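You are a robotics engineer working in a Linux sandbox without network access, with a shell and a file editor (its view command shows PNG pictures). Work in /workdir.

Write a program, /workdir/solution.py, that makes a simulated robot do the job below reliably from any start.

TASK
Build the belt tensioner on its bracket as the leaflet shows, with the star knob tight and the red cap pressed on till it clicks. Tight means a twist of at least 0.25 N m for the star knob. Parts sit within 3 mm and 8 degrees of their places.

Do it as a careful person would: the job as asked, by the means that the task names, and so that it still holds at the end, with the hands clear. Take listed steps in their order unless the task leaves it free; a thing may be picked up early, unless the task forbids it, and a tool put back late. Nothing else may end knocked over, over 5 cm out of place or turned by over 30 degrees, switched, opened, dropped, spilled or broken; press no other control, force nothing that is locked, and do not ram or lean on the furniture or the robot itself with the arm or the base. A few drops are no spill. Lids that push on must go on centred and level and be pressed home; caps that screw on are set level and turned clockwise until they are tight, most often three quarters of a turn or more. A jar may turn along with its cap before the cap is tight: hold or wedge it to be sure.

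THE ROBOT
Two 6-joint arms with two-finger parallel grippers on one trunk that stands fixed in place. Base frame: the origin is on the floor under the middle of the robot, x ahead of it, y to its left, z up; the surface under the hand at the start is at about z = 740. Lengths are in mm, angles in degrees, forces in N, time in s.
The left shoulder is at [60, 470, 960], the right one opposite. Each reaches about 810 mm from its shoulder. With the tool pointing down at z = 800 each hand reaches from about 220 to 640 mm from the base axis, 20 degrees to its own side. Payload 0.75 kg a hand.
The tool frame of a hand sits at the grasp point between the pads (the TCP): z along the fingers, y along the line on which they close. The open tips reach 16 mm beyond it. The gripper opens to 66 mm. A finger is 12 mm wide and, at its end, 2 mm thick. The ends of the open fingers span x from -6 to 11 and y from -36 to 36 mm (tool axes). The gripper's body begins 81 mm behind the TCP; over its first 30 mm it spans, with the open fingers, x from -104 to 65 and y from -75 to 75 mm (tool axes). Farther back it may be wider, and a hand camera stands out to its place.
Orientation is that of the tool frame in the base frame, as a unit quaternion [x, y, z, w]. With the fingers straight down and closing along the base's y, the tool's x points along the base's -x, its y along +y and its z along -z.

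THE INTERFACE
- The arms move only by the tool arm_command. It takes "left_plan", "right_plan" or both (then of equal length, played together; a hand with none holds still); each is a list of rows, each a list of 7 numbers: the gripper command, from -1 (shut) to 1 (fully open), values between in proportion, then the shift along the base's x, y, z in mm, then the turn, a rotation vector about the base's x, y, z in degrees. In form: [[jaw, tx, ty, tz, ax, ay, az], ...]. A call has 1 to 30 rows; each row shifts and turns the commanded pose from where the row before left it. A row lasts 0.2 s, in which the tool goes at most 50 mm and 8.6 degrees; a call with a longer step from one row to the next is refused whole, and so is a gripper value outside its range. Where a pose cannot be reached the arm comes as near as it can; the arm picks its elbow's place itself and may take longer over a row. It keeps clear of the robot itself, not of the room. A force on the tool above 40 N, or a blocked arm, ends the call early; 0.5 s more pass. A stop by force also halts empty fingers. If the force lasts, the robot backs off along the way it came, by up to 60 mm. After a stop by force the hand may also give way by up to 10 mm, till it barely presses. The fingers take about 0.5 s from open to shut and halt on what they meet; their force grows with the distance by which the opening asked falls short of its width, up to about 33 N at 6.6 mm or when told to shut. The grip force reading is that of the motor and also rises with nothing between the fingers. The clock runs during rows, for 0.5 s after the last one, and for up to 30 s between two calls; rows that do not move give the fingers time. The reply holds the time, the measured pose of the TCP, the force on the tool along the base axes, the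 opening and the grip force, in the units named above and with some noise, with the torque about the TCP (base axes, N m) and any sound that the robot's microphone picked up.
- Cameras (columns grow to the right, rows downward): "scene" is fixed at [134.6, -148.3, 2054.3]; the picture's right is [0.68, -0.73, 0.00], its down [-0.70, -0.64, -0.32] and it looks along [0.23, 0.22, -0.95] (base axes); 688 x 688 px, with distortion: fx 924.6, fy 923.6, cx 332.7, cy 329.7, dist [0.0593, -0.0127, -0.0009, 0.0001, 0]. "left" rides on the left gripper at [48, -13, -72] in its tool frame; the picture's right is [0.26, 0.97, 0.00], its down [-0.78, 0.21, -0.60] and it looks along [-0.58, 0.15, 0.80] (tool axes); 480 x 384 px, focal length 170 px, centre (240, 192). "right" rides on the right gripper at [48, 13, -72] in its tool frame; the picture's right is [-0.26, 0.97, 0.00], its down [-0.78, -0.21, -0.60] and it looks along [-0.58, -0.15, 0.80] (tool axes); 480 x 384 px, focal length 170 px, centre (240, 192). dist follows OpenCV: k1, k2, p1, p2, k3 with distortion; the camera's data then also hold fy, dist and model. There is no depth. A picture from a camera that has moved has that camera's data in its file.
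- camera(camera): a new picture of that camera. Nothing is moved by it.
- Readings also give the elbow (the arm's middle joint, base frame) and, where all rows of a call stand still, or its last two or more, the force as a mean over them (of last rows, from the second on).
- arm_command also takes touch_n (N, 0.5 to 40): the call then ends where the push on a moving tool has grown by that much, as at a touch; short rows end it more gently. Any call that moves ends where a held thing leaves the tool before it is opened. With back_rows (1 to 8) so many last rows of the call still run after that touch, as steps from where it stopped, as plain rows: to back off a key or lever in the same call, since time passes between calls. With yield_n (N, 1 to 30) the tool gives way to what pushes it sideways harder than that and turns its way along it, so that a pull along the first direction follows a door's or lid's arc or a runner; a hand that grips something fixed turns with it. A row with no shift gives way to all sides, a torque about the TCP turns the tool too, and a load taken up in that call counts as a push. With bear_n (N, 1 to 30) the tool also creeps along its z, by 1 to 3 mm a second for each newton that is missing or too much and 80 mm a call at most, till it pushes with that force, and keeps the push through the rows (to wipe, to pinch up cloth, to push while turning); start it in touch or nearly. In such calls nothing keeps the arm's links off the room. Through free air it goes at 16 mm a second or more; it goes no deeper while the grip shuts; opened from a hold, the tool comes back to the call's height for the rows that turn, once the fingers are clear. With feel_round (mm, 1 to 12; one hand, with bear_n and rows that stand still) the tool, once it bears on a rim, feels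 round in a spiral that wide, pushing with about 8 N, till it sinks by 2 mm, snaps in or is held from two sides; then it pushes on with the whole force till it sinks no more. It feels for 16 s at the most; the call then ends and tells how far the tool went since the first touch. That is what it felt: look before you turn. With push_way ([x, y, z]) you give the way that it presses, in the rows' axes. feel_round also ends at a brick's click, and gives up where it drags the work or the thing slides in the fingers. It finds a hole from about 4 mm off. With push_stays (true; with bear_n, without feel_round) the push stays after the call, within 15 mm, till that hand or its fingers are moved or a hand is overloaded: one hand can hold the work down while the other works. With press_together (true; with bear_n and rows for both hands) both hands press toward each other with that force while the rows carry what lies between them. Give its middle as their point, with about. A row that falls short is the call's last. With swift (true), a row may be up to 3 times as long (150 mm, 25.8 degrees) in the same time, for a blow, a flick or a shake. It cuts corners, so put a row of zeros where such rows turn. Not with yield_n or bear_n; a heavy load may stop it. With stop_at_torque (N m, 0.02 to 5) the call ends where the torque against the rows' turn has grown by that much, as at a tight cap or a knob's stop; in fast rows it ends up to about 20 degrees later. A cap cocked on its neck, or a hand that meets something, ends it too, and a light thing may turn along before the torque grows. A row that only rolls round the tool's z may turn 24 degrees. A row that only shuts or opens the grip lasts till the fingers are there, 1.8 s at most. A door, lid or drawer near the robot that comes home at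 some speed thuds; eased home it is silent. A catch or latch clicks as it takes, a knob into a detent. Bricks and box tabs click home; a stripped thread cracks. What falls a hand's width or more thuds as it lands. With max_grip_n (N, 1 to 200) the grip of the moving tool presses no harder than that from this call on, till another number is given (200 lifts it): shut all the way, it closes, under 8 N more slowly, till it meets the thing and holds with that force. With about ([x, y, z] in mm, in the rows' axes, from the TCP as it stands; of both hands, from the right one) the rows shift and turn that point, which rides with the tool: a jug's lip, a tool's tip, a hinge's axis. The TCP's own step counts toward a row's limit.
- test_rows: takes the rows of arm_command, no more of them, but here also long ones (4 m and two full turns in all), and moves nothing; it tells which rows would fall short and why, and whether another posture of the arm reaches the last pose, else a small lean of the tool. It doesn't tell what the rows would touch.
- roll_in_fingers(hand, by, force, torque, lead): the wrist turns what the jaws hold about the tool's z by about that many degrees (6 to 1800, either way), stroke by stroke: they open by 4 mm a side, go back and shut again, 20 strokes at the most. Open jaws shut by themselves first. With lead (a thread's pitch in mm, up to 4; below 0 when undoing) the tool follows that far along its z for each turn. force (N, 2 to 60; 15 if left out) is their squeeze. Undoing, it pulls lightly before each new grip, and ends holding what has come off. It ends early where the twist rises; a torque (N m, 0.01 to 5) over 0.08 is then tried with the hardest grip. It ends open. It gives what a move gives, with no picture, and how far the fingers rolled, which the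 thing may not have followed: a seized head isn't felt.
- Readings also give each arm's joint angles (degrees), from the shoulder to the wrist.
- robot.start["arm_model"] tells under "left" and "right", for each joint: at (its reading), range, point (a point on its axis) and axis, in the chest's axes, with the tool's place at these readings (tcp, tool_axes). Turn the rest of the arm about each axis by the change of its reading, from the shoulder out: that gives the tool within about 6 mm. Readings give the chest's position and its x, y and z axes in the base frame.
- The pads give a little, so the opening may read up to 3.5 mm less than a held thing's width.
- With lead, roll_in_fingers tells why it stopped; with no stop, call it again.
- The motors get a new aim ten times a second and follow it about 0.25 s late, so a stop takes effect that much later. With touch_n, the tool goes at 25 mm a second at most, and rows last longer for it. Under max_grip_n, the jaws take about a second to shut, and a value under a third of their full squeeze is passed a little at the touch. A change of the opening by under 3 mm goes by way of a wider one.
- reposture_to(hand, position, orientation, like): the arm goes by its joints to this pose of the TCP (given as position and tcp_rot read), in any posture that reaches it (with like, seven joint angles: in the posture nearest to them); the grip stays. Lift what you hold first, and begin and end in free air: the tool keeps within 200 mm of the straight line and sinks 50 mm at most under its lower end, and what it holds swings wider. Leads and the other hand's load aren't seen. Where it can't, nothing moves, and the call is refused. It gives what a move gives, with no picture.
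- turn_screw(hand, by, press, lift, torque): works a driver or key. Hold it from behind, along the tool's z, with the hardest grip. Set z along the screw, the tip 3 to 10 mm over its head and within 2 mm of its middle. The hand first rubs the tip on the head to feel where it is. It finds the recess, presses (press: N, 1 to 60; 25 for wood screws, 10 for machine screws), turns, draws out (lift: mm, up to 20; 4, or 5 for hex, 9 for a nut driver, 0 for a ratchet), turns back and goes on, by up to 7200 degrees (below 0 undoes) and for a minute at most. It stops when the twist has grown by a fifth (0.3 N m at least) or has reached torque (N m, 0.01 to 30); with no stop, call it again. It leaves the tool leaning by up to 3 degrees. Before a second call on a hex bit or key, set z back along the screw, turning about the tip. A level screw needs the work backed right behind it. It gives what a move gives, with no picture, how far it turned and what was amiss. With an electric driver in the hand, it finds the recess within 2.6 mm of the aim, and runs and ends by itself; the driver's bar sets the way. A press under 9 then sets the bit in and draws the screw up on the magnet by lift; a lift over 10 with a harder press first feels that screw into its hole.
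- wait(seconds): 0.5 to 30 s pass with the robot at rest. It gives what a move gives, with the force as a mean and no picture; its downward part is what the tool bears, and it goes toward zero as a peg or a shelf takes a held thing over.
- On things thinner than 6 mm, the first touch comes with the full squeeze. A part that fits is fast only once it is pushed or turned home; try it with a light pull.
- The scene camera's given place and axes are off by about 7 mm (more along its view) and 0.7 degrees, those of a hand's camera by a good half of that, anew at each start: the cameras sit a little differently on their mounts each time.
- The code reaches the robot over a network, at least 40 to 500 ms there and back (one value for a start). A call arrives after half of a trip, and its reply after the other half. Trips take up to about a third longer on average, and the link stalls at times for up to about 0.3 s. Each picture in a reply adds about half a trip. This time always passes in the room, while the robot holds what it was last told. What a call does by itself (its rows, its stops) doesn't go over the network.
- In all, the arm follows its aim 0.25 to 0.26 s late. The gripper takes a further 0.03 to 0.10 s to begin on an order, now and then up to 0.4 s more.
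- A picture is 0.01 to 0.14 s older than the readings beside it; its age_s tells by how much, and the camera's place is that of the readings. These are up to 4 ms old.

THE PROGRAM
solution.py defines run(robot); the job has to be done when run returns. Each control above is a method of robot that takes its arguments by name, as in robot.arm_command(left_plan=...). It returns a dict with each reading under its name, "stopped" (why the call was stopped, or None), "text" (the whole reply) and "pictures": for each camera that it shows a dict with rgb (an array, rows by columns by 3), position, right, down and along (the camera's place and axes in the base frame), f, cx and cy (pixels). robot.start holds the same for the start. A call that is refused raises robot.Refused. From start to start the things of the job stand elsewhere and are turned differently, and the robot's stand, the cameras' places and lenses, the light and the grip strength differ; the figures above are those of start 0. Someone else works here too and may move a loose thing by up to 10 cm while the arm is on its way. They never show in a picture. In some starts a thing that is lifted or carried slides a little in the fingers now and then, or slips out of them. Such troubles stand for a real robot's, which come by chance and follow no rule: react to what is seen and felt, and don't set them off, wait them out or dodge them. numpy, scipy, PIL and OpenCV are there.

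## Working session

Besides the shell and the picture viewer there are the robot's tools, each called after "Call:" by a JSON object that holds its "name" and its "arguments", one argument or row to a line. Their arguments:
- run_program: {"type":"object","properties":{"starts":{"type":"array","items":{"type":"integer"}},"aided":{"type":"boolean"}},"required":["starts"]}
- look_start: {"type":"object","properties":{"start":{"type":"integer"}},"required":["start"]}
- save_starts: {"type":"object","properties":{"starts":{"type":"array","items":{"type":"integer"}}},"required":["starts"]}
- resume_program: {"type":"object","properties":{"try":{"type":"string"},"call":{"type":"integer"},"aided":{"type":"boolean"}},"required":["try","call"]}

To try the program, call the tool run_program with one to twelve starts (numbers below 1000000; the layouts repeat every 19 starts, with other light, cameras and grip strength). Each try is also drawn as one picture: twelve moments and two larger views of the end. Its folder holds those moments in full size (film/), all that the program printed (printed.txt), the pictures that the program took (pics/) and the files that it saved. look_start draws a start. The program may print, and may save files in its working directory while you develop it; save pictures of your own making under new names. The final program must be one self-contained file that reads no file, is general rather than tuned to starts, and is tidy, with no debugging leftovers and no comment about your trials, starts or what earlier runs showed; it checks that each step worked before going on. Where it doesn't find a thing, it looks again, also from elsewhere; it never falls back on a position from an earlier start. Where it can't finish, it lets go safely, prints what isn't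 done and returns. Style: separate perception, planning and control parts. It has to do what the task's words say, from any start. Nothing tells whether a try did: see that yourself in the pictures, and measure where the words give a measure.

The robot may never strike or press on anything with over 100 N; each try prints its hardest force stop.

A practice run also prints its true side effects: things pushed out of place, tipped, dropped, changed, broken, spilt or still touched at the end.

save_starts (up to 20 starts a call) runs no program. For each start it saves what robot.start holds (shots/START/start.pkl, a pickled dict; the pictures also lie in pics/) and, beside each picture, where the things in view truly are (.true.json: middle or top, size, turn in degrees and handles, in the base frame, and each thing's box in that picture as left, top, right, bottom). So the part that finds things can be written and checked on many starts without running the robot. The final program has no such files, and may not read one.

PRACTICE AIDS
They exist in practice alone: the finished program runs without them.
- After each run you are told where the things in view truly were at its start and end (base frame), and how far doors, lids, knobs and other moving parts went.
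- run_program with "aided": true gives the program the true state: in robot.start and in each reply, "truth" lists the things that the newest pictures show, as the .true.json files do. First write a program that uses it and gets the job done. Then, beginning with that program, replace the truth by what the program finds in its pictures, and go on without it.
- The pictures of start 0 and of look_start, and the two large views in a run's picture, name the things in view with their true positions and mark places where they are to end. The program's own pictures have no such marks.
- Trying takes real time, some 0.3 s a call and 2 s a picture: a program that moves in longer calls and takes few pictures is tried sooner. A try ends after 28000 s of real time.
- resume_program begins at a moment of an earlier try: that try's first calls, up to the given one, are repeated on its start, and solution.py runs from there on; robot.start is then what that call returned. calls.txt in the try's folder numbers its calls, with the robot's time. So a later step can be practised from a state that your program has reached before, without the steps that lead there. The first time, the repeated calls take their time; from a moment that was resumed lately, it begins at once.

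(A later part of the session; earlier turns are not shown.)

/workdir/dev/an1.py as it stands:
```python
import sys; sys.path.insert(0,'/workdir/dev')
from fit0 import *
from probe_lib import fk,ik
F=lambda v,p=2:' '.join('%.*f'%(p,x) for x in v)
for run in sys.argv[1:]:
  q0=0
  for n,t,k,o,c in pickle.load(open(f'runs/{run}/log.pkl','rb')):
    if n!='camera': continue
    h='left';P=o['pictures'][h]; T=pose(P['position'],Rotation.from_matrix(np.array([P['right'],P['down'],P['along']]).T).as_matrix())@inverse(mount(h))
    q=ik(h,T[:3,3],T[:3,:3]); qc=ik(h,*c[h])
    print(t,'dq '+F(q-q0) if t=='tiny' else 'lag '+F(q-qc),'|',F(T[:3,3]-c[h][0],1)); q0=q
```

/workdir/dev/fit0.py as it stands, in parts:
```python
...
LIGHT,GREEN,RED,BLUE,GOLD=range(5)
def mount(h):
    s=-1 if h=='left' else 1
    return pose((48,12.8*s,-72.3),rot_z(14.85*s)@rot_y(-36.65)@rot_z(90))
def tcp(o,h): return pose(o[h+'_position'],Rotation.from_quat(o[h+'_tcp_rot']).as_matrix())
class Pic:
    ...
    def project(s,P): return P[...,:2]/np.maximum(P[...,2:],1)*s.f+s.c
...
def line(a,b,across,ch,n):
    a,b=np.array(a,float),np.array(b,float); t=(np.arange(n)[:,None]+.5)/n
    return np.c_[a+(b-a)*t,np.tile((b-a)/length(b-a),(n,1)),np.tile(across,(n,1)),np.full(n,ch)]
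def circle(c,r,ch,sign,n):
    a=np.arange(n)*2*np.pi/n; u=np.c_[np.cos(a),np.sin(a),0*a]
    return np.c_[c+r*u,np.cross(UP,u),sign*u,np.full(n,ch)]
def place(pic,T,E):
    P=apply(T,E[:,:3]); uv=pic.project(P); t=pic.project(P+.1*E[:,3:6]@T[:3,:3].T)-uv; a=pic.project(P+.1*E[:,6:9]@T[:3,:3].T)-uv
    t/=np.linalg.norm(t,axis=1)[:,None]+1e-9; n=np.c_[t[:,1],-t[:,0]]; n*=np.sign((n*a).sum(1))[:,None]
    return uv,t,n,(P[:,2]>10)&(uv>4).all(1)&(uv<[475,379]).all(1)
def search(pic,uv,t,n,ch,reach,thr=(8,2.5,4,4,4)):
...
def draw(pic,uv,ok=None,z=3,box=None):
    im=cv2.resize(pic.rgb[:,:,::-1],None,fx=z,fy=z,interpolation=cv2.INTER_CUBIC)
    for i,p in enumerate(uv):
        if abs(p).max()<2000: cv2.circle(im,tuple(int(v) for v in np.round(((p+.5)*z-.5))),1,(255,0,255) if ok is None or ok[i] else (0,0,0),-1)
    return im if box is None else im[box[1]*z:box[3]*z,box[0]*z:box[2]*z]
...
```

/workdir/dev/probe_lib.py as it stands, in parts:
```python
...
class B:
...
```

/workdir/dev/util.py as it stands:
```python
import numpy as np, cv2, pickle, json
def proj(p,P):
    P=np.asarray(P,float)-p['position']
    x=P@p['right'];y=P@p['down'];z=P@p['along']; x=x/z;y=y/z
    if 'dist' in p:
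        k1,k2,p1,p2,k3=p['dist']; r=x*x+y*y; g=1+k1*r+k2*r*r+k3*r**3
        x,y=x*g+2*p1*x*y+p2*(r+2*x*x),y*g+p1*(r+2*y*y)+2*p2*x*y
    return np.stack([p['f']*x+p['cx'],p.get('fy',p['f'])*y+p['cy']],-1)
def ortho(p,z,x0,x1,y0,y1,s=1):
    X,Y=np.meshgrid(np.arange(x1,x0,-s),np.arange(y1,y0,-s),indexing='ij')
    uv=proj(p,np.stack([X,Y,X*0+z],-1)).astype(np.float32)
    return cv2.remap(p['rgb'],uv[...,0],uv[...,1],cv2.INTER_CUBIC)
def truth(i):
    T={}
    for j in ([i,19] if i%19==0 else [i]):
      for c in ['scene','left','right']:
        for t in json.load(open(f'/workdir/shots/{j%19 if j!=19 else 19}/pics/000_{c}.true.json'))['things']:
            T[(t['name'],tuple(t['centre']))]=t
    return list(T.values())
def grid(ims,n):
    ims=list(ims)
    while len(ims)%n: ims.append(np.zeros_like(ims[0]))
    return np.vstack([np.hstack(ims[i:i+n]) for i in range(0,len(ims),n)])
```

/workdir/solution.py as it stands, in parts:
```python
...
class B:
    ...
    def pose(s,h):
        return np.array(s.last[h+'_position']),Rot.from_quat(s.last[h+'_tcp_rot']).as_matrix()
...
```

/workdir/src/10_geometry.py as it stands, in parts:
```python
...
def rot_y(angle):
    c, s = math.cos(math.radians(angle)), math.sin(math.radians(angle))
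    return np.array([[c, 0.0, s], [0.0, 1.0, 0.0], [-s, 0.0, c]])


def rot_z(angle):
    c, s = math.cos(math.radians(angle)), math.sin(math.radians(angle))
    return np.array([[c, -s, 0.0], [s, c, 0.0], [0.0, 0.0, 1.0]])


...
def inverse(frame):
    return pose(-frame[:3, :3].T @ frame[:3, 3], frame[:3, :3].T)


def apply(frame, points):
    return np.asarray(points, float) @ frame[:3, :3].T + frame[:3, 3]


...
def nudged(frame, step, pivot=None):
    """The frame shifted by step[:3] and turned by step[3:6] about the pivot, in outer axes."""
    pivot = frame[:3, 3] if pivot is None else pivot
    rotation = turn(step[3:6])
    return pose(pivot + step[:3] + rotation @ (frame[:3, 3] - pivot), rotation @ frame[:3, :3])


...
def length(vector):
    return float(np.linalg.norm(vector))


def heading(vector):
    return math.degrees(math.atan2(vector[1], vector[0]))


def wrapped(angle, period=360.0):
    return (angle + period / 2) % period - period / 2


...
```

```bash
cd /workdir; python3 dev/an1.py 008_start9; grep '!' runs/008_start9/printed.txt | head -3
```

```text
ini lag 0.28 0.36 0.56 -0.69 0.59 0.47 | -4.5 1.5 -9.0
tiny dq -0.03 0.13 -0.15 -0.02 0.05 -0.01 | -3.3 2.0 -9.3
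tiny dq 0.00 0.18 -0.20 0.13 0.02 0.02 | -2.3 1.8 -9.8
tiny dq 0.01 0.02 -0.02 -0.00 0.01 0.01 | -1.7 2.1 -9.8
tiny dq 0.06 0.05 -0.03 0.03 -0.00 -0.01 | -1.3 2.0 -9.9
tiny dq 0.05 0.04 -0.05 0.07 0.02 0.07 | -0.9 1.8 -9.9
tiny dq 0.08 0.04 -0.02 0.06 0.00 0.07 | -0.8 1.4 -10.1
tiny dq 0.07 -0.01 0.01 0.02 0.00 0.01 | -0.6 1.2 -9.9
tiny dq 0.02 0.17 -0.18 0.10 0.51 0.03 | -1.1 1.8 -11.3
tiny dq 0.00 0.04 -0.09 0.58 0.03 -0.00 | -1.1 0.8 -10.9
tiny dq 0.01 -0.00 0.06 -0.00 -0.06 0.00 | -0.5 1.3 -11.1
tiny dq 0.10 0.02 0.18 0.01 -0.07 -0.02 | -0.9 1.2 -12.2
tiny dq 0.00 0.00 0.02 0.01 0.02 0.00 | -0.3 1.6 -12.3
slow lag 0.07 1.64 -0.13 -0.97 0.03 0.19 | 0.2 2.1 -17.4
slow lag 0.16 2.19 -0.43 -0.88 0.29 0.35 | -0.7 1.2 -21.7
slow lag 0.27 2.69 -0.61 -0.66 0.23 0.57 | -1.4 -0.5 -25.4
slow lag 0.24 2.35 -0.21 -1.00 0.04 0.10 | -1.2 1.1 -24.2
slow lag 0.37 1.40 0.14 -0.47 0.24 0.47 | -3.9 -0.5 -16.5
slow lag 0.33 0.50 0.44 -0.70 0.20 0.43 | -3.6 0.5 -8.9
slow lag 0.34 0.55 0.57 -0.50 0.47 0.28 | -5.3 0.7 -10.6
slow lag 0.30 0.88 -0.01 -0.56 0.87 0.80 | -4.3 0.5 -11.0
dit lag 0.30 1.43 0.33 -0.85 0.28 0.23 | -4.0 1.5 -18.5
dit lag 0.19 1.58 0.13 -0.82 0.06 0.25 | -2.2 1.7 -18.6
dit lag 0.41 1.60 0.36 -0.92 -0.04 0.58 | -4.0 0.3 -20.2
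dit lag 0.34 1.28 0.61 -0.86 -0.01 0.55 | -4.4 1.4 -18.3
dit lag 0.33 1.55 -0.10 -0.90 0.43 0.72 | -3.1 0.6 -17.3
dit lag 0.08 1.53 0.44 -0.43 0.16 0.15 | -3.3 2.6 -20.0
dit lag 0.27 1.35 0.42 -1.02 0.05 0.50 | -3.2 1.9 -18.0
di2 lag 0.25 1.04 0.25 -0.82 0.41 0.42 | -3.4 1.7 -13.9
di2 lag 0.20 1.02 0.24 -0.93 0.15 0.36 | -2.2 1.9 -13.3
di2 lag 0.22 1.41 0.07 -0.84 0.34 0.39 | -2.8 1.5 -16.6
di2 lag 0.29 1.72 0.29 -0.67 -0.04 0.10 | -3.5 0.8 -20.8
di2 lag 0.25 1.49 0.06 -0.98 0.30 0.51 | -2.7 1.7 -17.5
di2 lag 0.29 1.79 0.23 -1.00 0.42 0.52 | -4.2 2.2 -22.0
di2 lag 0.26 1.20 0.03 -0.90 0.48 0.28 | -3.1 1.4 -14.3
run lag 0.10 0.37 0.34 -0.75 -0.32 -0.03 | -0.3 1.3 -6.1
run lag 0.23 0.74 0.08 -0.86 0.22 0.35 | -1.9 0.9 -9.2
run lag 0.19 0.52 0.21 -0.87 0.48 0.34 | -2.4 1.8 -8.1
run lag 0.13 0.48 -0.16 -0.77 0.13 0.24 | 0.0 0.6 -4.7
run lag 0.23 0.55 -0.08 -0.94 0.34 0.25 | -1.3 0.7 -6.3
run lag 0.11 0.18 0.16 -0.70 0.04 0.12 | -0.5 1.2 -3.3
run lag 0.14 0.42 0.30 -0.81 -0.22 0.46 | -0.6 1.2 -6.6
```

```bash
cd /workdir; cat > dev/cal_finger.py <<'EOF'
import sys; sys.path.insert(0,'/workdir/dev')
from fit0 import *
from util import grid,proj
from scipy.optimize import least_squares
np.set_printoptions(linewidth=200,suppress=True,precision=2)
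g=dict(x0=-6,x1=6,a=-.2,b=.2,t0=1,t=.45,y0=0,zt=16)
def model(gap,g,h):
    E=[]
    for s in(-1,1):
        y=s*(gap/2+g['y0']); vis=s*(y-mount(h)[1,3])>3
        E.append(line((g['x0']+g['a']*2,y,14),(g['x0']+g['a']*40,y,-24),(0,-s,0),LIGHT if vis else -1,16))
        E.append(line((-4.5,y,g['zt']),(4.5,y,g['zt']),(0,-s,0),LIGHT if vis else -1,8))
        E.append(line((g['x1']+g['b']*3,y+s*(g['t0']+3*g['t']),13),(g['x1']+g['b']*30,y+s*(g['t0']+30*g['t']),-14),(1,0,0),LIGHT,16))
    return np.vstack(E)
V=[]
for i in range(20):
    o=pickle.load(open(f'shots/{i}/start.pkl','rb'))
    for h in('left','right'): V.append(dict(key=(i,h),h=h,gap=66.,pic=Pic(o['pictures'][h])))
for run,i in(('004_start0',0),('004_start9',9)):
    for n,t,k,o,c in pickle.load(open(f'runs/{run}/log.pkl','rb')):
        if t=='jaw':
            h=list(o['pictures'])[0]; V.append(dict(key=(i,h),h=h,gap=o[h+'_finger_gap'],pic=Pic(o['pictures'][h])))
keys=sorted({v['key'] for v in V}); X={k:np.zeros(9) for k in keys}; sig=np.array([2,2,2,.25,.25,.25,1.3,.4,.4]); gk=['x0','x1','a','b','t0','t','y0','zt']
def uvs(v,g,x):
    T=inverse(nudged(mount(v['h']),x[:6])); p=v['pic']; p.f=169.8+x[6]; p.c=np.array([239.5,191.5])+x[7:]; return T,model(v['gap'],g,v['h'])
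for reach in(9,6,4,3,2):
    for v in V:
        T,E=uvs(v,g,X[v['key']]); uv,t,n,ok=place(v['pic'],T,E); off,o2=search(v['pic'],uv,t,n,E[:,9]*0,reach,[20]); v.update(tgt=uv+off[:,None]*n,n=n,ok=ok&o2&(E[:,9]>=0))
    def res(k,g,x):
        r=[]
        for v in V:
            if v['key']==k: T,E=uvs(v,g,x); r.append(((v['pic'].project(apply(T,E[:,:3]))-v['tgt'])*v['n']).sum(1)[v['ok']])
        return np.concatenate(r)
    for it in range(3):
        H=np.eye(len(gk))*1e-2;b=np.zeros(len(gk));S={}
        for k in keys:
            x=X[k]; r=res(k,g,x); w=1/(1+(r/(.2*reach))**2)/.16
            A=np.array([(res(k,g,x+e*1e-4)-r)/1e-4 for e in np.eye(9)]).T;B=np.array([(res(k,{**g,j:g[j]+1e-4},x)-r)/1e-4 for j in gk]).T
            Ai=np.linalg.inv(A.T@(A*w[:,None])+np.diag(1/sig**2));AB=A.T@(B*w[:,None]);ar=A.T@(w*r)+x/sig**2
            H+=B.T@(B*w[:,None])-AB.T@Ai@AB;b+=B.T@(w*r)-AB.T@Ai@ar;S[k]=(Ai,AB,ar)
        d=-np.linalg.solve(H,b)
        for j,e in zip(gk,d): g[j]+=e
        for k,(Ai,AB,ar) in S.items(): X[k]=X[k]-Ai@(ar+AB@d)
print({k:round(float(x),3) for k,x in g.items()},np.median(abs(np.concatenate([res(k,g,X[k]) for k in keys]))))
A=np.array(list(X.values())); print(A.mean(0),A.std(0),abs(A).max(0)); print(X[(0,'left')],X[(9,'left')],X[(9,'right')],sep='\n')
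L=[o for n,t,k,o,c in pickle.load(open('runs/004_start0/log.pkl','rb')) if t=='shape']
ims=[]
for o,ax in zip(L,(0,1)):
    T=tcp(o,'left'); A,Z=np.meshgrid(np.arange(-150,110,.5),np.arange(-200,50,.5),indexing='ij'); P=np.zeros(A.shape+(3,)); P[...,ax]=A;P[...,2]=Z
    uv=proj(o['pictures']['scene'],apply(T,P)).astype(np.float32); im=cv2.remap(o['pictures']['scene']['rgb'][:,:,::-1].copy(),uv[...,0],uv[...,1],cv2.INTER_CUBIC)
    im=(255*(im/255)**.6).astype(np.uint8); im[::100]=(0,0,255); im[:,::100]=(0,0,255); cv2.circle(im,(400,300),5,(255,0,0),-1); ims.append(im)
cv2.imwrite('view/a.png',np.hstack(ims))
EOF
python3 dev/cal_finger.py
```

```text
{'x0': -5.98, 'x1': 8.012, 'a': -0.173, 'b': 0.232, 't0': -1.068, 't': 0.338, 'y0': 2.275, 'zt': 21.344} 0.13488662478542596
[-0.09 -0.34 -0.18  0.01 -0.01  0.01 -0.63  0.02  0.08] [2.16 2.44 4.08 0.94 0.16 0.24 1.18 0.49 0.16] [4.6  5.28 9.22 1.7  0.47 0.78 2.76 0.94 0.46]
[ 1.97  3.02 -3.94  0.88  0.16 -0.25 -2.47  0.44  0.21]
[ 0.62  0.86  1.34  1.59  0.38 -0.31 -1.01  0.69  0.46]
[ 0.56 -1.29 -2.32 -1.7   0.47 -0.17 -2.76 -0.94  0.34]
```

View /workdir/view/a.png

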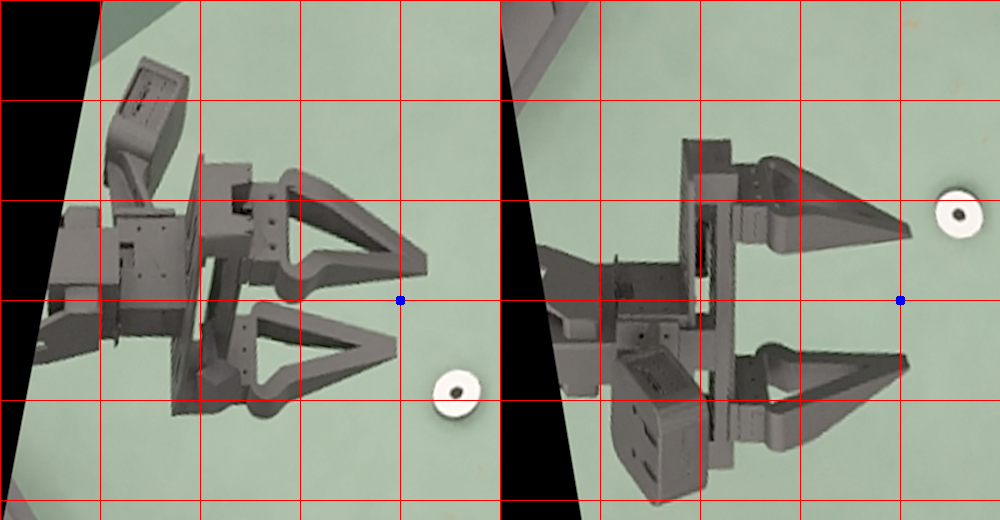

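```bash
cd /workdir; python3 - <<'EOF'
s=open('dev/cal_finger.py').read()
s=s[:s.index("L=[o for")]
s=s.replace("y0=0,zt=16)","y0=0,zt=16,c=0,e=0,as_=0,bs=0,xs=0,k=0)").replace("'y0','zt']","'y0','zt','c','e','as_','bs','xs']")
s=s.replace("E.append(line((g['x0']+g['a']*2,y,14),(g['x0']+g['a']*40,y,-24)","E.append(line((g['x0']+s*g['xs']+g['a']*2,y+s*g['c']*2,14),(g['x0']+s*g['xs']+(g['a']+s*g['as_'])*40,y+s*g['c']*40,-24)")
s=s.replace("line((-4.5,y,g['zt']),(4.5,y,g['zt'])","line((-4.5,y-s*g['e'],g['zt']),(4.5,y+s*g['e'],g['zt'])").replace("g['x1']+g['b']*30","g['x1']+(g['b']+s*g['bs'])*30")
s=s.replace("if t=='jaw':","if t=='jaw' and o[list(o['pictures'])[0]+'_finger_gap']>10:")
s+='''
ims=[]
for v in V[-6:]:
    T,E=uvs(v,g,X[v['key']]); ims.append(draw(v['pic'],v['pic'].project(apply(T,E[:,:3])),v['ok'],3,(130,130,340,260)))
cv2.imwrite('view/a.png',grid(ims,3))
'''
open('dev/cal_finger.py','w').write(s)
EOF
python3 dev/cal_finger.py
```

```text
{'x0': -2.057, 'x1': 7.41, 'a': -0.35, 'b': 0.207, 't0': 2.186, 't': 0.424, 'y0': 0.023, 'zt': 15.373, 'c': 0.094, 'e': -0.196, 'as_': 0.0, 'bs': 0.0, 'xs': 0.015, 'k': 0.0} 0.07018518785654829
[-0.24 -0.5   0.44 -0.03  0.    0.02 -0.01  0.    0.03] [2.84 2.28 3.84 0.18 0.13 0.28 0.88 0.1  0.09] [8.79 5.31 9.34 0.38 0.29 0.9  2.2  0.22 0.27]
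[ 2.32  0.91 -3.35 -0.24 -0.14 -0.5  -1.17 -0.1   0.01]
[ 0.47 -1.63  2.44  0.12  0.18 -0.66 -0.62 -0.    0.18]
[ 0.66  1.14 -1.66 -0.36  0.26  0.1  -1.43 -0.17  0.19]
```

View /workdir/view/a.png

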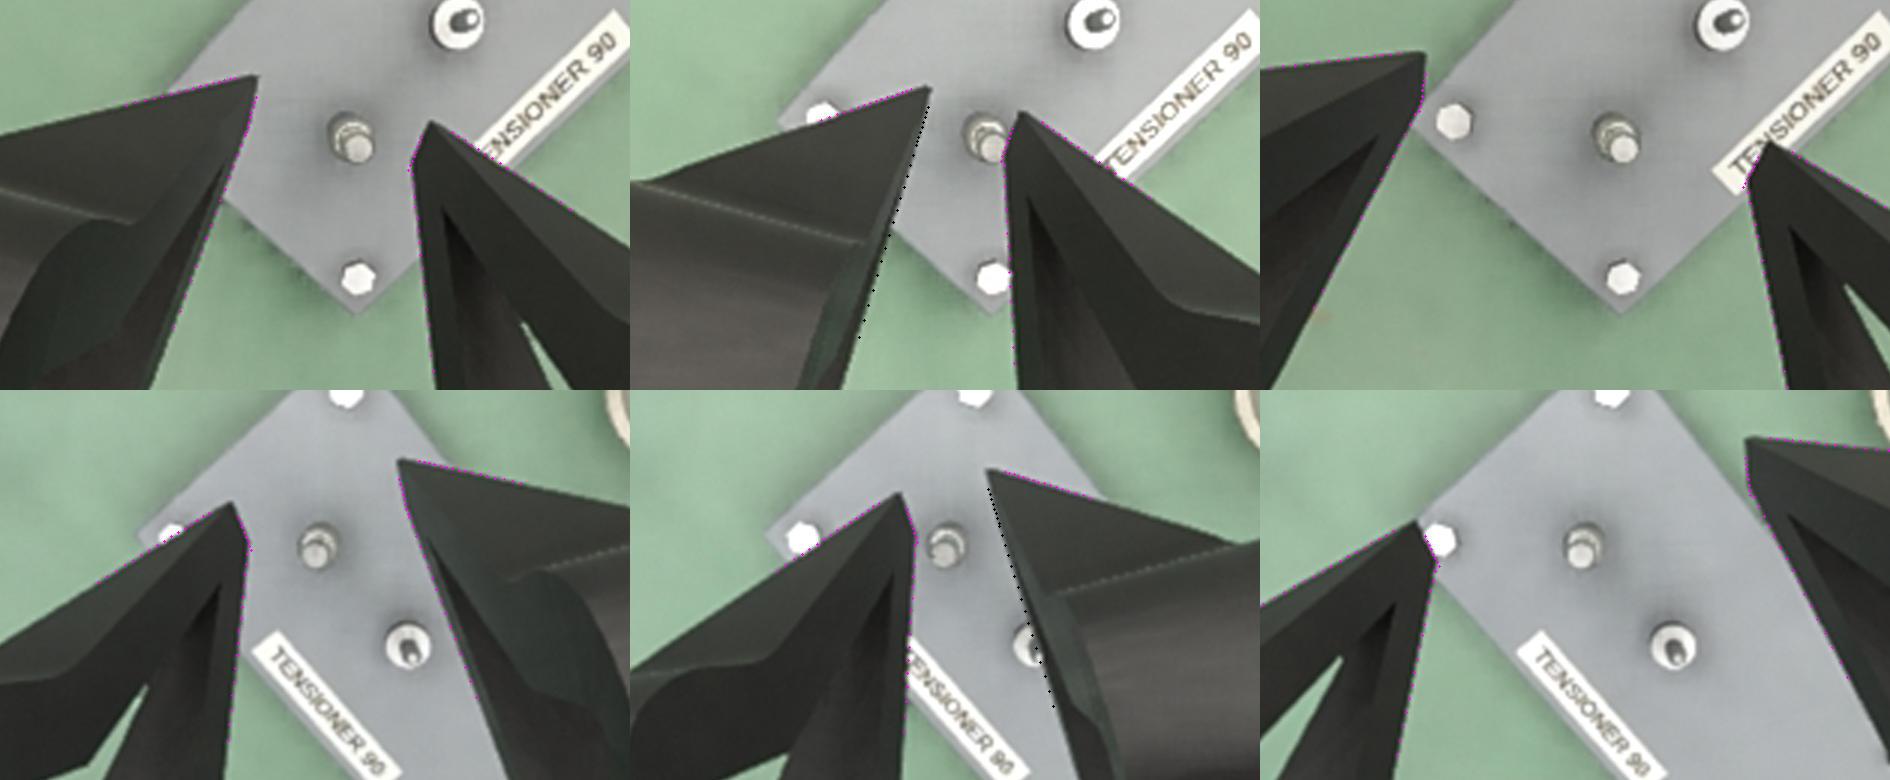

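```bash
cd /workdir; cat > src/00_header.py <<'EOF'
"""Builds the belt tensioner on its bracket, in the order of the leaflet.

Perception finds the parts by colour and measures them by fitting their edges. Each hand
calibrates its joints and its camera on the bracket and on its own fingers.
Planning chooses the hand, the lean of the tool and paths that clear everything on the bench.
Control moves the soft, sticky arms and keeps track of where they have really got to.
The job picks, aligns, seats and checks each part, tightens the knob and presses the cap home.
"""

import itertools
import math
from dataclasses import dataclass, replace

import cv2
import numpy as np
from scipy import ndimage
from scipy.spatial.transform import Rotation
EOF
cat > src/20_things.py <<'EOF'
# =====================================================================================
# The things of the job
# =====================================================================================

BENCH = 740.0
WORK_AREA = (190.0, 810.0, -620.0, 640.0)  # x from, x to, y from, y to

# The bracket's frame lies on the bench under the stud, square to the robot.
PLATE_X, PLATE_Y, PLATE_TOP = (-45.0, 45.0), (-130.0, 40.0), 8.0
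STUD_TOP, PIN_TOP, COLLAR_TOP = 41.8, 24.0, 13.5

# The tensioner arm's frame lies under its pivot hole, with x toward the axle.
ARM_X, ARM_THICKNESS, PIN_AT, AXLE_AT, ARM_YAW = (-19.0, 108.0), 12.0, 42.0, 90.0, -90.0


@dataclass(frozen=True)
class Kind:
    """A kind of part. Its frame lies in the middle of its foot."""
    name: str
    radius: float
    height: float
    grip_width: float
    grip_height: float
    symmetry: float = 0.0  # the turn that maps it onto itself; 0 for a round part


BUSH = Kind("flanged bush", 16.0, 19.0, 20.0, 10.0)
ARM = Kind("tensioner arm", 17.0, 63.0, 34.0, 6.0, 360.0)
WASHER = Kind("clamp washer", 17.0, 8.0, 34.0, 4.0)
KNOB = Kind("star knob", 18.5, 23.0, 30.0, 17.0, 60.0)
SPACER = Kind("axle spacer", 9.5, 10.0, 19.0, 5.0)
BEARING = Kind("sealed bearing", 16.0, 10.0, 32.0, 5.0)
IDLER = Kind("flanged idler", 28.0, 30.0, 54.0, 22.0)
CAP = Kind("retaining cap", 13.0, 15.0, 26.0, 8.0)


@dataclass(eq=False)
class Part:
    kind: Kind
    frame: np.ndarray

    @property
    def position(self):
        return self.frame[:3, 3]

    @property
    def middle(self):
        return apply(self.frame, (PIN_AT if self.kind is ARM else 0.0, 0.0, 0.0))

    def cylinders(self):
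        """Cylinders (x, y, radius, top) in the part's frame that together enclose it."""
        if self.kind is not ARM:
            return [(0.0, 0.0, self.kind.radius, self.kind.height)]
        bar = [(x, 0.0, 20.0, ARM_THICKNESS) for x in np.linspace(-6.0, 95.0, 6)]
        return bar + [(AXLE_AT, 0.0, 6.0, ARM.height)]

    def hulls(self):
        """One set of points in the base frame for each of the enclosing cylinders."""
        return [apply(self.frame, cylinder_points(*cylinder)) for cylinder in self.cylinders()]


def cylinder_points(x, y, radius, top, count=12):
    angles = np.linspace(0.0, 2 * math.pi, count, endpoint=False)
    ring = np.c_[x + radius * np.cos(angles), y + radius * np.sin(angles), np.zeros(count)]
    return np.vstack([ring, ring + top * UP])
EOF
cat > src/30_robot.py <<'EOF'
# =====================================================================================
# The robot's build
# =====================================================================================

UPPER_ARM, FOREARM, TOOL_LENGTH = np.array([59.55, 0.0, 300.0]), 300.0, 199.7
FULL_GAP = 66.0
PINCH = np.array([2.6, 0.0, 15.4])  # where the fingertips meet, in the tool frame

# Sections through a finger: z, x from, x to, inner and outer face beyond half the gap.
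FINGER = np.array([(15.5, -2.0, 7.5, 0.0, 2.5), (8.0, -5.0, 9.5, 0.7, 6.0),
                   (0.0, -8.0, 11.0, 1.5, 9.5), (-12.0, -12.0, 14.0, 2.6, 15.0),
                   (-26.0, -17.0, 17.0, 4.0, 22.0), (-42.0, -23.0, 21.0, 5.5, 30.0),
                   (-58.0, -28.0, 33.0, 5.0, 38.0), (-81.0, -28.0, 28.0, 0.0, 38.0)])
# Boxes (x, y and z spans) round the gripper's body, the hand camera and the block opposite.
HAND_BOXES = (((-38, 38), (-75, 75), (-110, -81)), ((38, 65), (-25, 25), (-90, -66)),
              ((-122, -60), (-25, 25), (-145, -100)))


def finger_sections(gap, side):
    """The corners of one finger's sections in the tool frame (sections x 4 x 3)."""
    return np.array([[(x, side * (gap / 2 + y), z) for x in (x0, x1) for y in (y0, y1)]
                     for z, x0, x1, y0, y1 in FINGER])


def box_points(spans, step=16.0):
    return np.array(list(itertools.product(
        *(np.linspace(low, high, int((high - low) / step) + 2) for low, high in spans[:2]), spans[2])))


BODY_POINTS = np.vstack([box_points(box) for box in HAND_BOXES])


def hand_points(gap):
    return np.vstack([finger_sections(gap, side).reshape(-1, 3) for side in (-1, 1)] + [BODY_POINTS])


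class Linkage:
    """The nominal kinematics of one arm; the left arm mirrors the right one."""

    def __init__(self, shoulder):
        self.shoulder = np.asarray(shoulder, float)
        self.mirror = -1.0 if shoulder[1] > 0 else 1.0
        self.mount = pose((48.0, 12.8 * self.mirror, -72.3),
                          rot_z(14.85 * self.mirror) @ rot_y(-36.65) @ rot_z(90.0))

    def tool(self, joints):
        waist = rot_z(self.mirror * joints[0])
        forearm = waist @ rot_y(joints[1] + joints[2])
        axes = forearm @ rot_z(self.mirror * joints[3]) @ rot_y(joints[4]) @ rot_z(self.mirror * joints[5])
        elbow = self.shoulder + waist @ rot_y(joints[1]) @ UPPER_ARM
        return pose(elbow + FOREARM * forearm[:, 2] + TOOL_LENGTH * axes[:, 2], axes)

    def joints(self, tool):
        """The elbow-up joint angles for a tool pose, or None where it is out of reach."""
        wrist = tool[:3, 3] - TOOL_LENGTH * tool[:3, 2] - self.shoulder
        upper = math.hypot(UPPER_ARM[0], UPPER_ARM[2])
        cosine = (wrist @ wrist - upper ** 2 - FOREARM ** 2) / (2 * upper * FOREARM)
        if abs(cosine) > 1:
            return None
        bend, crank = math.acos(cosine), math.atan2(UPPER_ARM[0], UPPER_ARM[2])
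        shoulder = math.degrees(math.atan2(math.hypot(wrist[0], wrist[1]), wrist[2]) - crank
                                - math.atan2(FOREARM * math.sin(bend), upper + FOREARM * cosine))
        elbow = math.degrees(bend + crank)
        rest = (rot_z(heading(wrist)) @ rot_y(shoulder + elbow)).T @ tool[:3, :3]
        return np.array([self.mirror * heading(wrist), shoulder, elbow,
                         self.mirror * heading(rest[:, 2]),
                         math.degrees(math.acos(max(-1.0, min(1.0, rest[2, 2])))),
                         self.mirror * heading((-rest[2, 0], rest[2, 1]))])
EOF
cat > src/40_pictures.py <<'EOF'
# =====================================================================================
# Perception: cameras, and finding things by colour
# =====================================================================================

LIGHT, GREEN, RED, BLUE, GOLD = range(5)
CHANNELS = np.array([(0.299, 0.587, 0.114), (-0.5, 1.0, -0.5), (1.0, -1.0, 0.0),
                     (-0.5, -0.5, 1.0), (1.0, 0.0, -1.0)], np.float32)
BENCH_COLOUR = np.array([125.0, 160.0, 130.0], np.float32)


@dataclass
class Camera:
    frame: np.ndarray
    focal: np.ndarray
    centre: np.ndarray
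    distortion: np.ndarray = None

    @classmethod
    def of(cls, shot):
        axes = Rotation.from_matrix(np.array([shot["right"], shot["down"], shot["along"]]).T)
        return cls(pose(shot["position"], axes.as_matrix()),
                   np.array([shot["f"], shot.get("fy", shot["f"])]),
                   np.array([shot["cx"], shot["cy"]]) - 0.5, shot.get("dist"))

    @property
    def eye(self):
        return self.frame[:3, 3]

    def depth(self, points):
        return (points - self.eye) @ self.frame[:3, 2]

    def project(self, points):
        local = (points - self.eye) @ self.frame[:3, :3]
        flat = local[..., :2] / np.maximum(local[..., 2:], 1.0)
        if self.distortion is not None:
            square = np.minimum((flat ** 2).sum(-1, keepdims=True), 1.5)
            flat = flat * (1 + self.distortion[0] * square + self.distortion[1] * square ** 2)
        return flat * self.focal + self.centre

    def slide(self, point, z):
        """The point moved along its line of sight to the height z."""
        return self.eye + (point - self.eye) * (z - self.eye[2]) / (point[2] - self.eye[2])


class Picture:
    def __init__(self, shot):
        self.rgb = np.asarray(shot["rgb"], np.float32)
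        self.channels = [np.ascontiguousarray(self.rgb @ weights) for weights in CHANNELS]
        self.size = np.array(self.rgb.shape[1::-1])
        self.camera = Camera.of(shot)

    def cover(self, hulls, margin):
        """The mask of the pixels that convex sets of points hide, widened by a margin."""
        mask = np.zeros(self.rgb.shape[:2], np.uint8)
        for points in hulls:
            points = points[self.camera.depth(points) > 5.0]
            if len(points) > 2:
                corners = np.clip(self.camera.project(points), -4000, 4000).round().astype(np.int32)
                cv2.fillConvexPoly(mask, cv2.convexHull(corners), 1)
        return cv2.dilate(mask, disc(margin)) > 0


def disc(radius):
    return cv2.getStructuringElement(cv2.MORPH_ELLIPSE, (2 * radius + 1, 2 * radius + 1))


@dataclass
class Patch:
    """A patch of one colour on the bench."""
    centre: np.ndarray
    sides: tuple
    yaw: float
    area: float
    cells: tuple
    on_bench: float  # the share of its surroundings that is bare bench or bracket


class PlanView:
    """A picture laid flat on the bench and sorted into the colours of the parts."""
    CELL, LEVEL = 1.25, BENCH + PLATE_TOP

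    def __init__(self, picture, area=WORK_AREA, hidden=None):
        self.camera, self.corner = picture.camera, np.array([area[0], area[2]])
        x, y = np.meshgrid(np.arange(area[0], area[1], self.CELL),
                           np.arange(area[2], area[3], self.CELL), indexing="ij")
        self.points = np.dstack([x, y, np.full_like(x, self.LEVEL)])
        pixels = self.camera.project(self.points).astype(np.float32)
        rgb = cv2.GaussianBlur(cv2.remap(picture.rgb, pixels, None, cv2.INTER_LINEAR), (0, 0), 0.6)
        shown = np.ones(picture.rgb.shape[:2], np.uint8) if hidden is None else (~hidden).astype(np.uint8)
        self.seen = cv2.remap(shown, pixels, None, cv2.INTER_NEAREST) > 0
        sample = picture.rgb[::4, ::4].reshape(-1, 3) if hidden is not None else rgb[self.seen][::7]
        greenish = sample[(sample @ CHANNELS[GREEN] > 0.1 * sample[:, 1]) & (sample[:, 1] > 95)]
        if len(greenish):
            rgb *= BENCH_COLOUR / np.median(greenish, axis=0)
        red, green, blue = cv2.split(rgb)
        self.light = rgb @ CHANNELS[LIGHT]
        self.red = self.seen & (red > 1.22 * green) & (green - blue < 0.2 * red) & (red > 90)
        self.gold = self.seen & (green - blue > 0.24 * red) & (red > 1.05 * green) & (red > 70)
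        self.blue = self.seen & (blue > 1.6 * red) & (blue > 1.15 * green) & (blue > 70)
        self.dark = self.seen & (rgb.max(-1) < 100)
        self.green = self.seen & (green > 1.11 * red) & (green > 1.08 * blue) & ~self.dark
        self.grey = self.seen & ~(self.red | self.gold | self.blue | self.dark | self.green)
        self.white = self.grey & (self.light > 180)
        self.ground = self.green.copy()

    def patches(self, mask, smallest, largest, opening=0):
        mask = ndimage.binary_fill_holes(cv2.morphologyEx(mask.astype(np.uint8), cv2.MORPH_CLOSE, disc(1)))
        labels, _ = ndimage.label(cv2.morphologyEx(mask.astype(np.uint8), cv2.MORPH_OPEN, disc(opening)))
        for number, box in enumerate(ndimage.find_objects(labels), 1):
            box = tuple(slice(max(0, span.start - 10), span.stop + 10) for span in box)
            inside = (labels[box] == number).astype(np.uint8)
            area = inside.sum() * self.CELL ** 2
            if not smallest <= area <= largest:
                continue
            round_it = (cv2.dilate(inside, disc(9)) > cv2.dilate(inside, disc(5))) & self.seen[box]
            cells = np.argwhere(inside) + (box[0].start, box[1].start)
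            centre, (first, second), yaw = cv2.minAreaRect(cells.astype(np.float32))
            yield Patch(np.r_[self.corner + self.CELL * np.array(centre), self.LEVEL],
                        tuple(self.CELL * (side + 1) for side in sorted((first, second))),
                        yaw if first > second else yaw + 90.0, area, tuple(cells.T),
                        self.ground[box][round_it].sum() / max(1, round_it.sum()))

    def bracket(self):
        """The bracket's frame, or None."""
        for patch in self.patches(self.grey, 12000, 20000, opening=25):
            if abs(patch.sides[0] - 91) < 9 and abs(patch.sides[1] - 172) < 12 and patch.on_bench > 0.4:
                return pose((patch.centre[0], patch.centre[1] - np.mean(PLATE_Y), BENCH))
        return None

    def parts(self, bracket):
        """The loose parts in view, those that stand out most clearly first."""
        x, y, _ = np.moveaxis(self.points - bracket[:3, 3], -1, 0)
        plate = (abs(x) < PLATE_X[1] + 3) & (y > PLATE_Y[0] - 3) & (y < PLATE_Y[1] + 3)
        self.ground = self.green | (plate & self.grey)
        white = self.white
        if (plate & self.grey).any():
            white = white & ~(plate & (self.light < 1.15 * np.median(self.light[plate & self.grey])))
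        found = [(ARM, 10.0, patch) for patch in self.patches(self.blue, 2500, 9000)]
        found += [(BUSH, 6.0, patch) for patch in self.patches(self.gold, 350, 1800)]
        for patch in self.patches(self.red, 150, 1400):
            core = np.linalg.norm(self.points[patch.cells] - patch.centre, axis=1) < 6.0
            solid = core.any() and self.red[patch.cells][core].mean() > 0.8
            found.append((CAP, 9.0, patch) if solid else (BEARING, 10.0, patch))
        for patch in self.patches(self.dark, 150, 2600, opening=3):
            found.append((KNOB, 17.0, patch) if patch.sides[0] > 28.5 else (SPACER, 5.0, patch))
        for patch in self.patches(white, 500, 7000, opening=6):
            if self.red[patch.cells].mean() < 0.08:
                found.append((IDLER, 25.0, patch) if patch.sides[0] > 46 else (WASHER, 8.0, patch))
        found.sort(key=lambda entry: -entry[2].on_bench)
        return [self._part(*entry) for entry in found if self._plausible(*entry)]

    def _plausible(self, kind, level, patch):
        scale = (self.camera.eye[2] - BENCH - level) / (self.camera.eye[2] - self.LEVEL)
        width = 27.0 if kind is BEARING else 2 * kind.radius
        span = ARM_X[1] - ARM_X[0] if kind is ARM else width
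        return (patch.on_bench > 0.4 and -7 < scale * patch.sides[0] - width < 12
                and -0.2 * span < scale * patch.sides[1] - span < 22)

    def _part(self, kind, level, patch):
        frame = pose(np.r_[self.camera.slide(patch.centre, BENCH + level)[:2], BENCH], rot_z(patch.yaw))
        if kind is not ARM:
            return Part(kind, frame)

        def darkness(candidate):
            hole = self.camera.slide(candidate[:3, 3] + ARM_THICKNESS * UP, self.LEVEL)
            return -self.light[np.linalg.norm(self.points - hole, axis=-1) < 8.0].sum()

        ways = [frame @ pose(rotation=rot_z(yaw)) @ pose((-np.mean(ARM_X), 0, 0)) for yaw in (0, 180)]
        return Part(kind, max(ways, key=darkness))
EOF
cat > dev/build.py <<'EOF'
import glob,sys
def source(): return '\n\n'.join(open(f).read() for f in sorted(glob.glob('/workdir/src/*.py')))
if __name__=='__main__':
    s=source(); open('/workdir/dev/sol.py','w').write(s)
    for extra in sys.argv[1:]: s+='\n\n'+open(extra).read()
    open('/workdir/solution.py','w').write(s)
EOF
python3 dev/build.py; cat > dev/test_scene.py <<'EOF'
import sys,time; sys.path.insert(0,'/workdir/dev')
from sol import *
from util import *
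ims=[]
for i in range(20):
    o=pickle.load(open(f'shots/{i}/start.pkl','rb')); t=time.time(); v=PlanView(Picture(o['pictures']['scene'])); b=v.bracket()
    P=v.parts(b if b is not None else pose((0,0,0))); T=truth(i); vis=[x for x in json.load(open(f'shots/{i}/pics/000_scene.true.json'))['things'] if 'box' in x]
    s=''; used=[]
    for p in P:
        m=[x for x in T if x['name']==p.kind.name and length(p.middle[:2]-x['centre'][:2])<35]
        if m: used.append(m[0]['centre']); s+=' %s%s'%(p.kind.name.split()[-1][:3],np.round(p.middle[:2]-m[0]['centre'][:2]).astype(int).tolist())+('y%d'%wrapped(heading(p.frame[:3,0])-m[0]['yaw']) if p.kind is ARM else '')
        else: s+=' FALSE:%s%s'%(p.kind.name,np.round(p.middle[:2]))
    print(i,None if b is None else np.round(b[:2,3]),s.replace(', ',','),'MISS',[x['name'].split()[-1] for x in vis if x['centre'] not in used],'%.1f'%(time.time()-t))
    im=np.zeros(v.red.shape+(3,),np.uint8)
    for m,c in((v.green,(0,120,0)),(v.grey,(128,128,128)),(v.white,(255,255,255)),(v.red,(0,0,255)),(v.gold,(0,200,255)),(v.blue,(255,0,0))): im[m]=c
    ims.append(cv2.resize(im[::-1,::-1],None,fx=.45,fy=.45,interpolation=cv2.INTER_AREA))
cv2.imwrite('view/a.png',grid(ims,4))
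EOF
python3 dev/test_scene.py
```

```text
0 [502. 142.]  bus[-18,-2] arm[-19,-1]y0 bea[-19,-2] idl[-18,-3] bea[-18,-2] cap[-16,-5] MISS ['knob'] 0.3
1 [525. 199.]  bus[7,4] bea[6,6] cap[3,4] kno[5,1] was[5,2] arm[5,0]y0 idl[2,4] spa[3,8] bea[3,7] FALSE:flanged bush[798. 571.] MISS [] 0.3
2 [575.  89.]  bus[5,-8] cap[5,-6] kno[7,-13] spa[-1,-4] bea[1,-4] idl[3,-4] bea[6,-8] arm[5,-2]y0 MISS ['washer'] 0.2
3 [524.  10.]  bus[4,17] bea[2,14] cap[2,14] spa[5,15] was[7,18] idl[4,12] FALSE:axle spacer[802. 371.] MISS ['arm', 'bearing', 'knob'] 0.2
4 None  arm[-10,14]y0 bus[-12,10] bea[-9,12] spa[-11,11] was[-11,15] idl[-6,12] MISS ['bearing', 'knob'] 0.2
5 [535.  49.]  FALSE:flanged bush[706. 280.] FALSE:retaining cap[439.  37.] kno[12,-32] FALSE:axle spacer[563. 149.] FALSE:clamp washer[482. 195.] arm[8,-31]y0 FALSE:axle spacer[ 543. -205.] MISS ['bush', 'washer', 'spacer', 'bearing', 'idler', 'cap'] 0.2
6 None  cap[-4,-5] spa[0,-4] arm[-6,2]y0 kno[-6,1] bea[-1,-3] bea[-1,-7] idl[2,-6] MISS ['bush', 'washer'] 0.2
7 [ 524. -101.]  cap[2,4] kno[4,2] spa[3,3] was[4,2] bea[4,2] idl[5,3] MISS ['bush', 'arm', 'bearing'] 0.2
8 [526.  79.]  bus[6,-17] bea[6,-16] cap[6,-16] spa[7,-17] was[5,-17] arm[7,-16]y0 MISS ['idler', 'bearing', 'knob'] 0.2
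9 [526.  -2.]  bus[6,4] cap[7,2] spa[7,2] was[5,4] arm[6,4]y0 bea[8,3] bea[9,3] idl[9,3] MISS ['knob'] 0.2
10 [522.  94.]  bus[2,-3] bea[1,0] was[4,1] arm[3,-1]y0 idl[2,-1] bea[2,1] cap[5,3] MISS ['spacer', 'knob'] 0.2
11 [526.  -4.]  bea[6,-1] spa[6,-1] bea[7,-1] kno[6,1] cap[7,0] was[7,2] arm[5,2]y0 bus[6,3] MISS [] 0.2
12 [512. 127.]  bus[-5,-17] cap[-10,-13] spa[-12,-17] kno[-9,-28] was[-8,-21] bea[-11,-18] arm[-5,-20]y0 idl[-9,-15] bea[-8,-21] MISS [] 0.2
13 None  spa[-12,15] kno[-12,12] was[-7,15] bus[-10,15] idl[-12,16] cap[-9,14] bea[-11,15] bea[-11,14] MISS ['arm'] 0.3
14 [502. 145.]  bea[-19,3] idl[-17,2] arm[-18,-4]y0 bus[-18,-1] cap[-15,1] FALSE:retaining cap[ 383. -236.] MISS ['washer', 'spacer', 'bearing', 'knob'] 0.3
15 None  arm[1,8]y0 bus[-2,9] cap[2,9] spa[2,10] bea[2,10] bea[4,11] was[1,10] kno[1,4] MISS ['idler'] 0.3
16 [526. 193.]  bea[8,-2] cap[9,0] bea[8,0] spa[7,0] was[6,-1] MISS ['bush', 'arm', 'idler', 'knob'] 0.3
17 None  bus[16,-16] spa[19,-18] kno[23,-14] bea[17,-20] arm[20,-11]y0 bea[19,-20] idl[25,-17] cap[19,-12] was[19,-13] MISS [] 0.3
18 [528. 144.]  bus[8,-1] cap[8,-2] bea[10,-1] kno[4,-3] spa[7,-2] idl[10,-2] was[9,-1] arm[6,-5]y0 bea[11,-2] MISS [] 0.3
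19 None  spa[6,10] was[1,8] bea[6,9] cap[7,9] idl[5,10] bus[3,10] bea[7,11] MISS ['arm', 'knob'] 0.3
```

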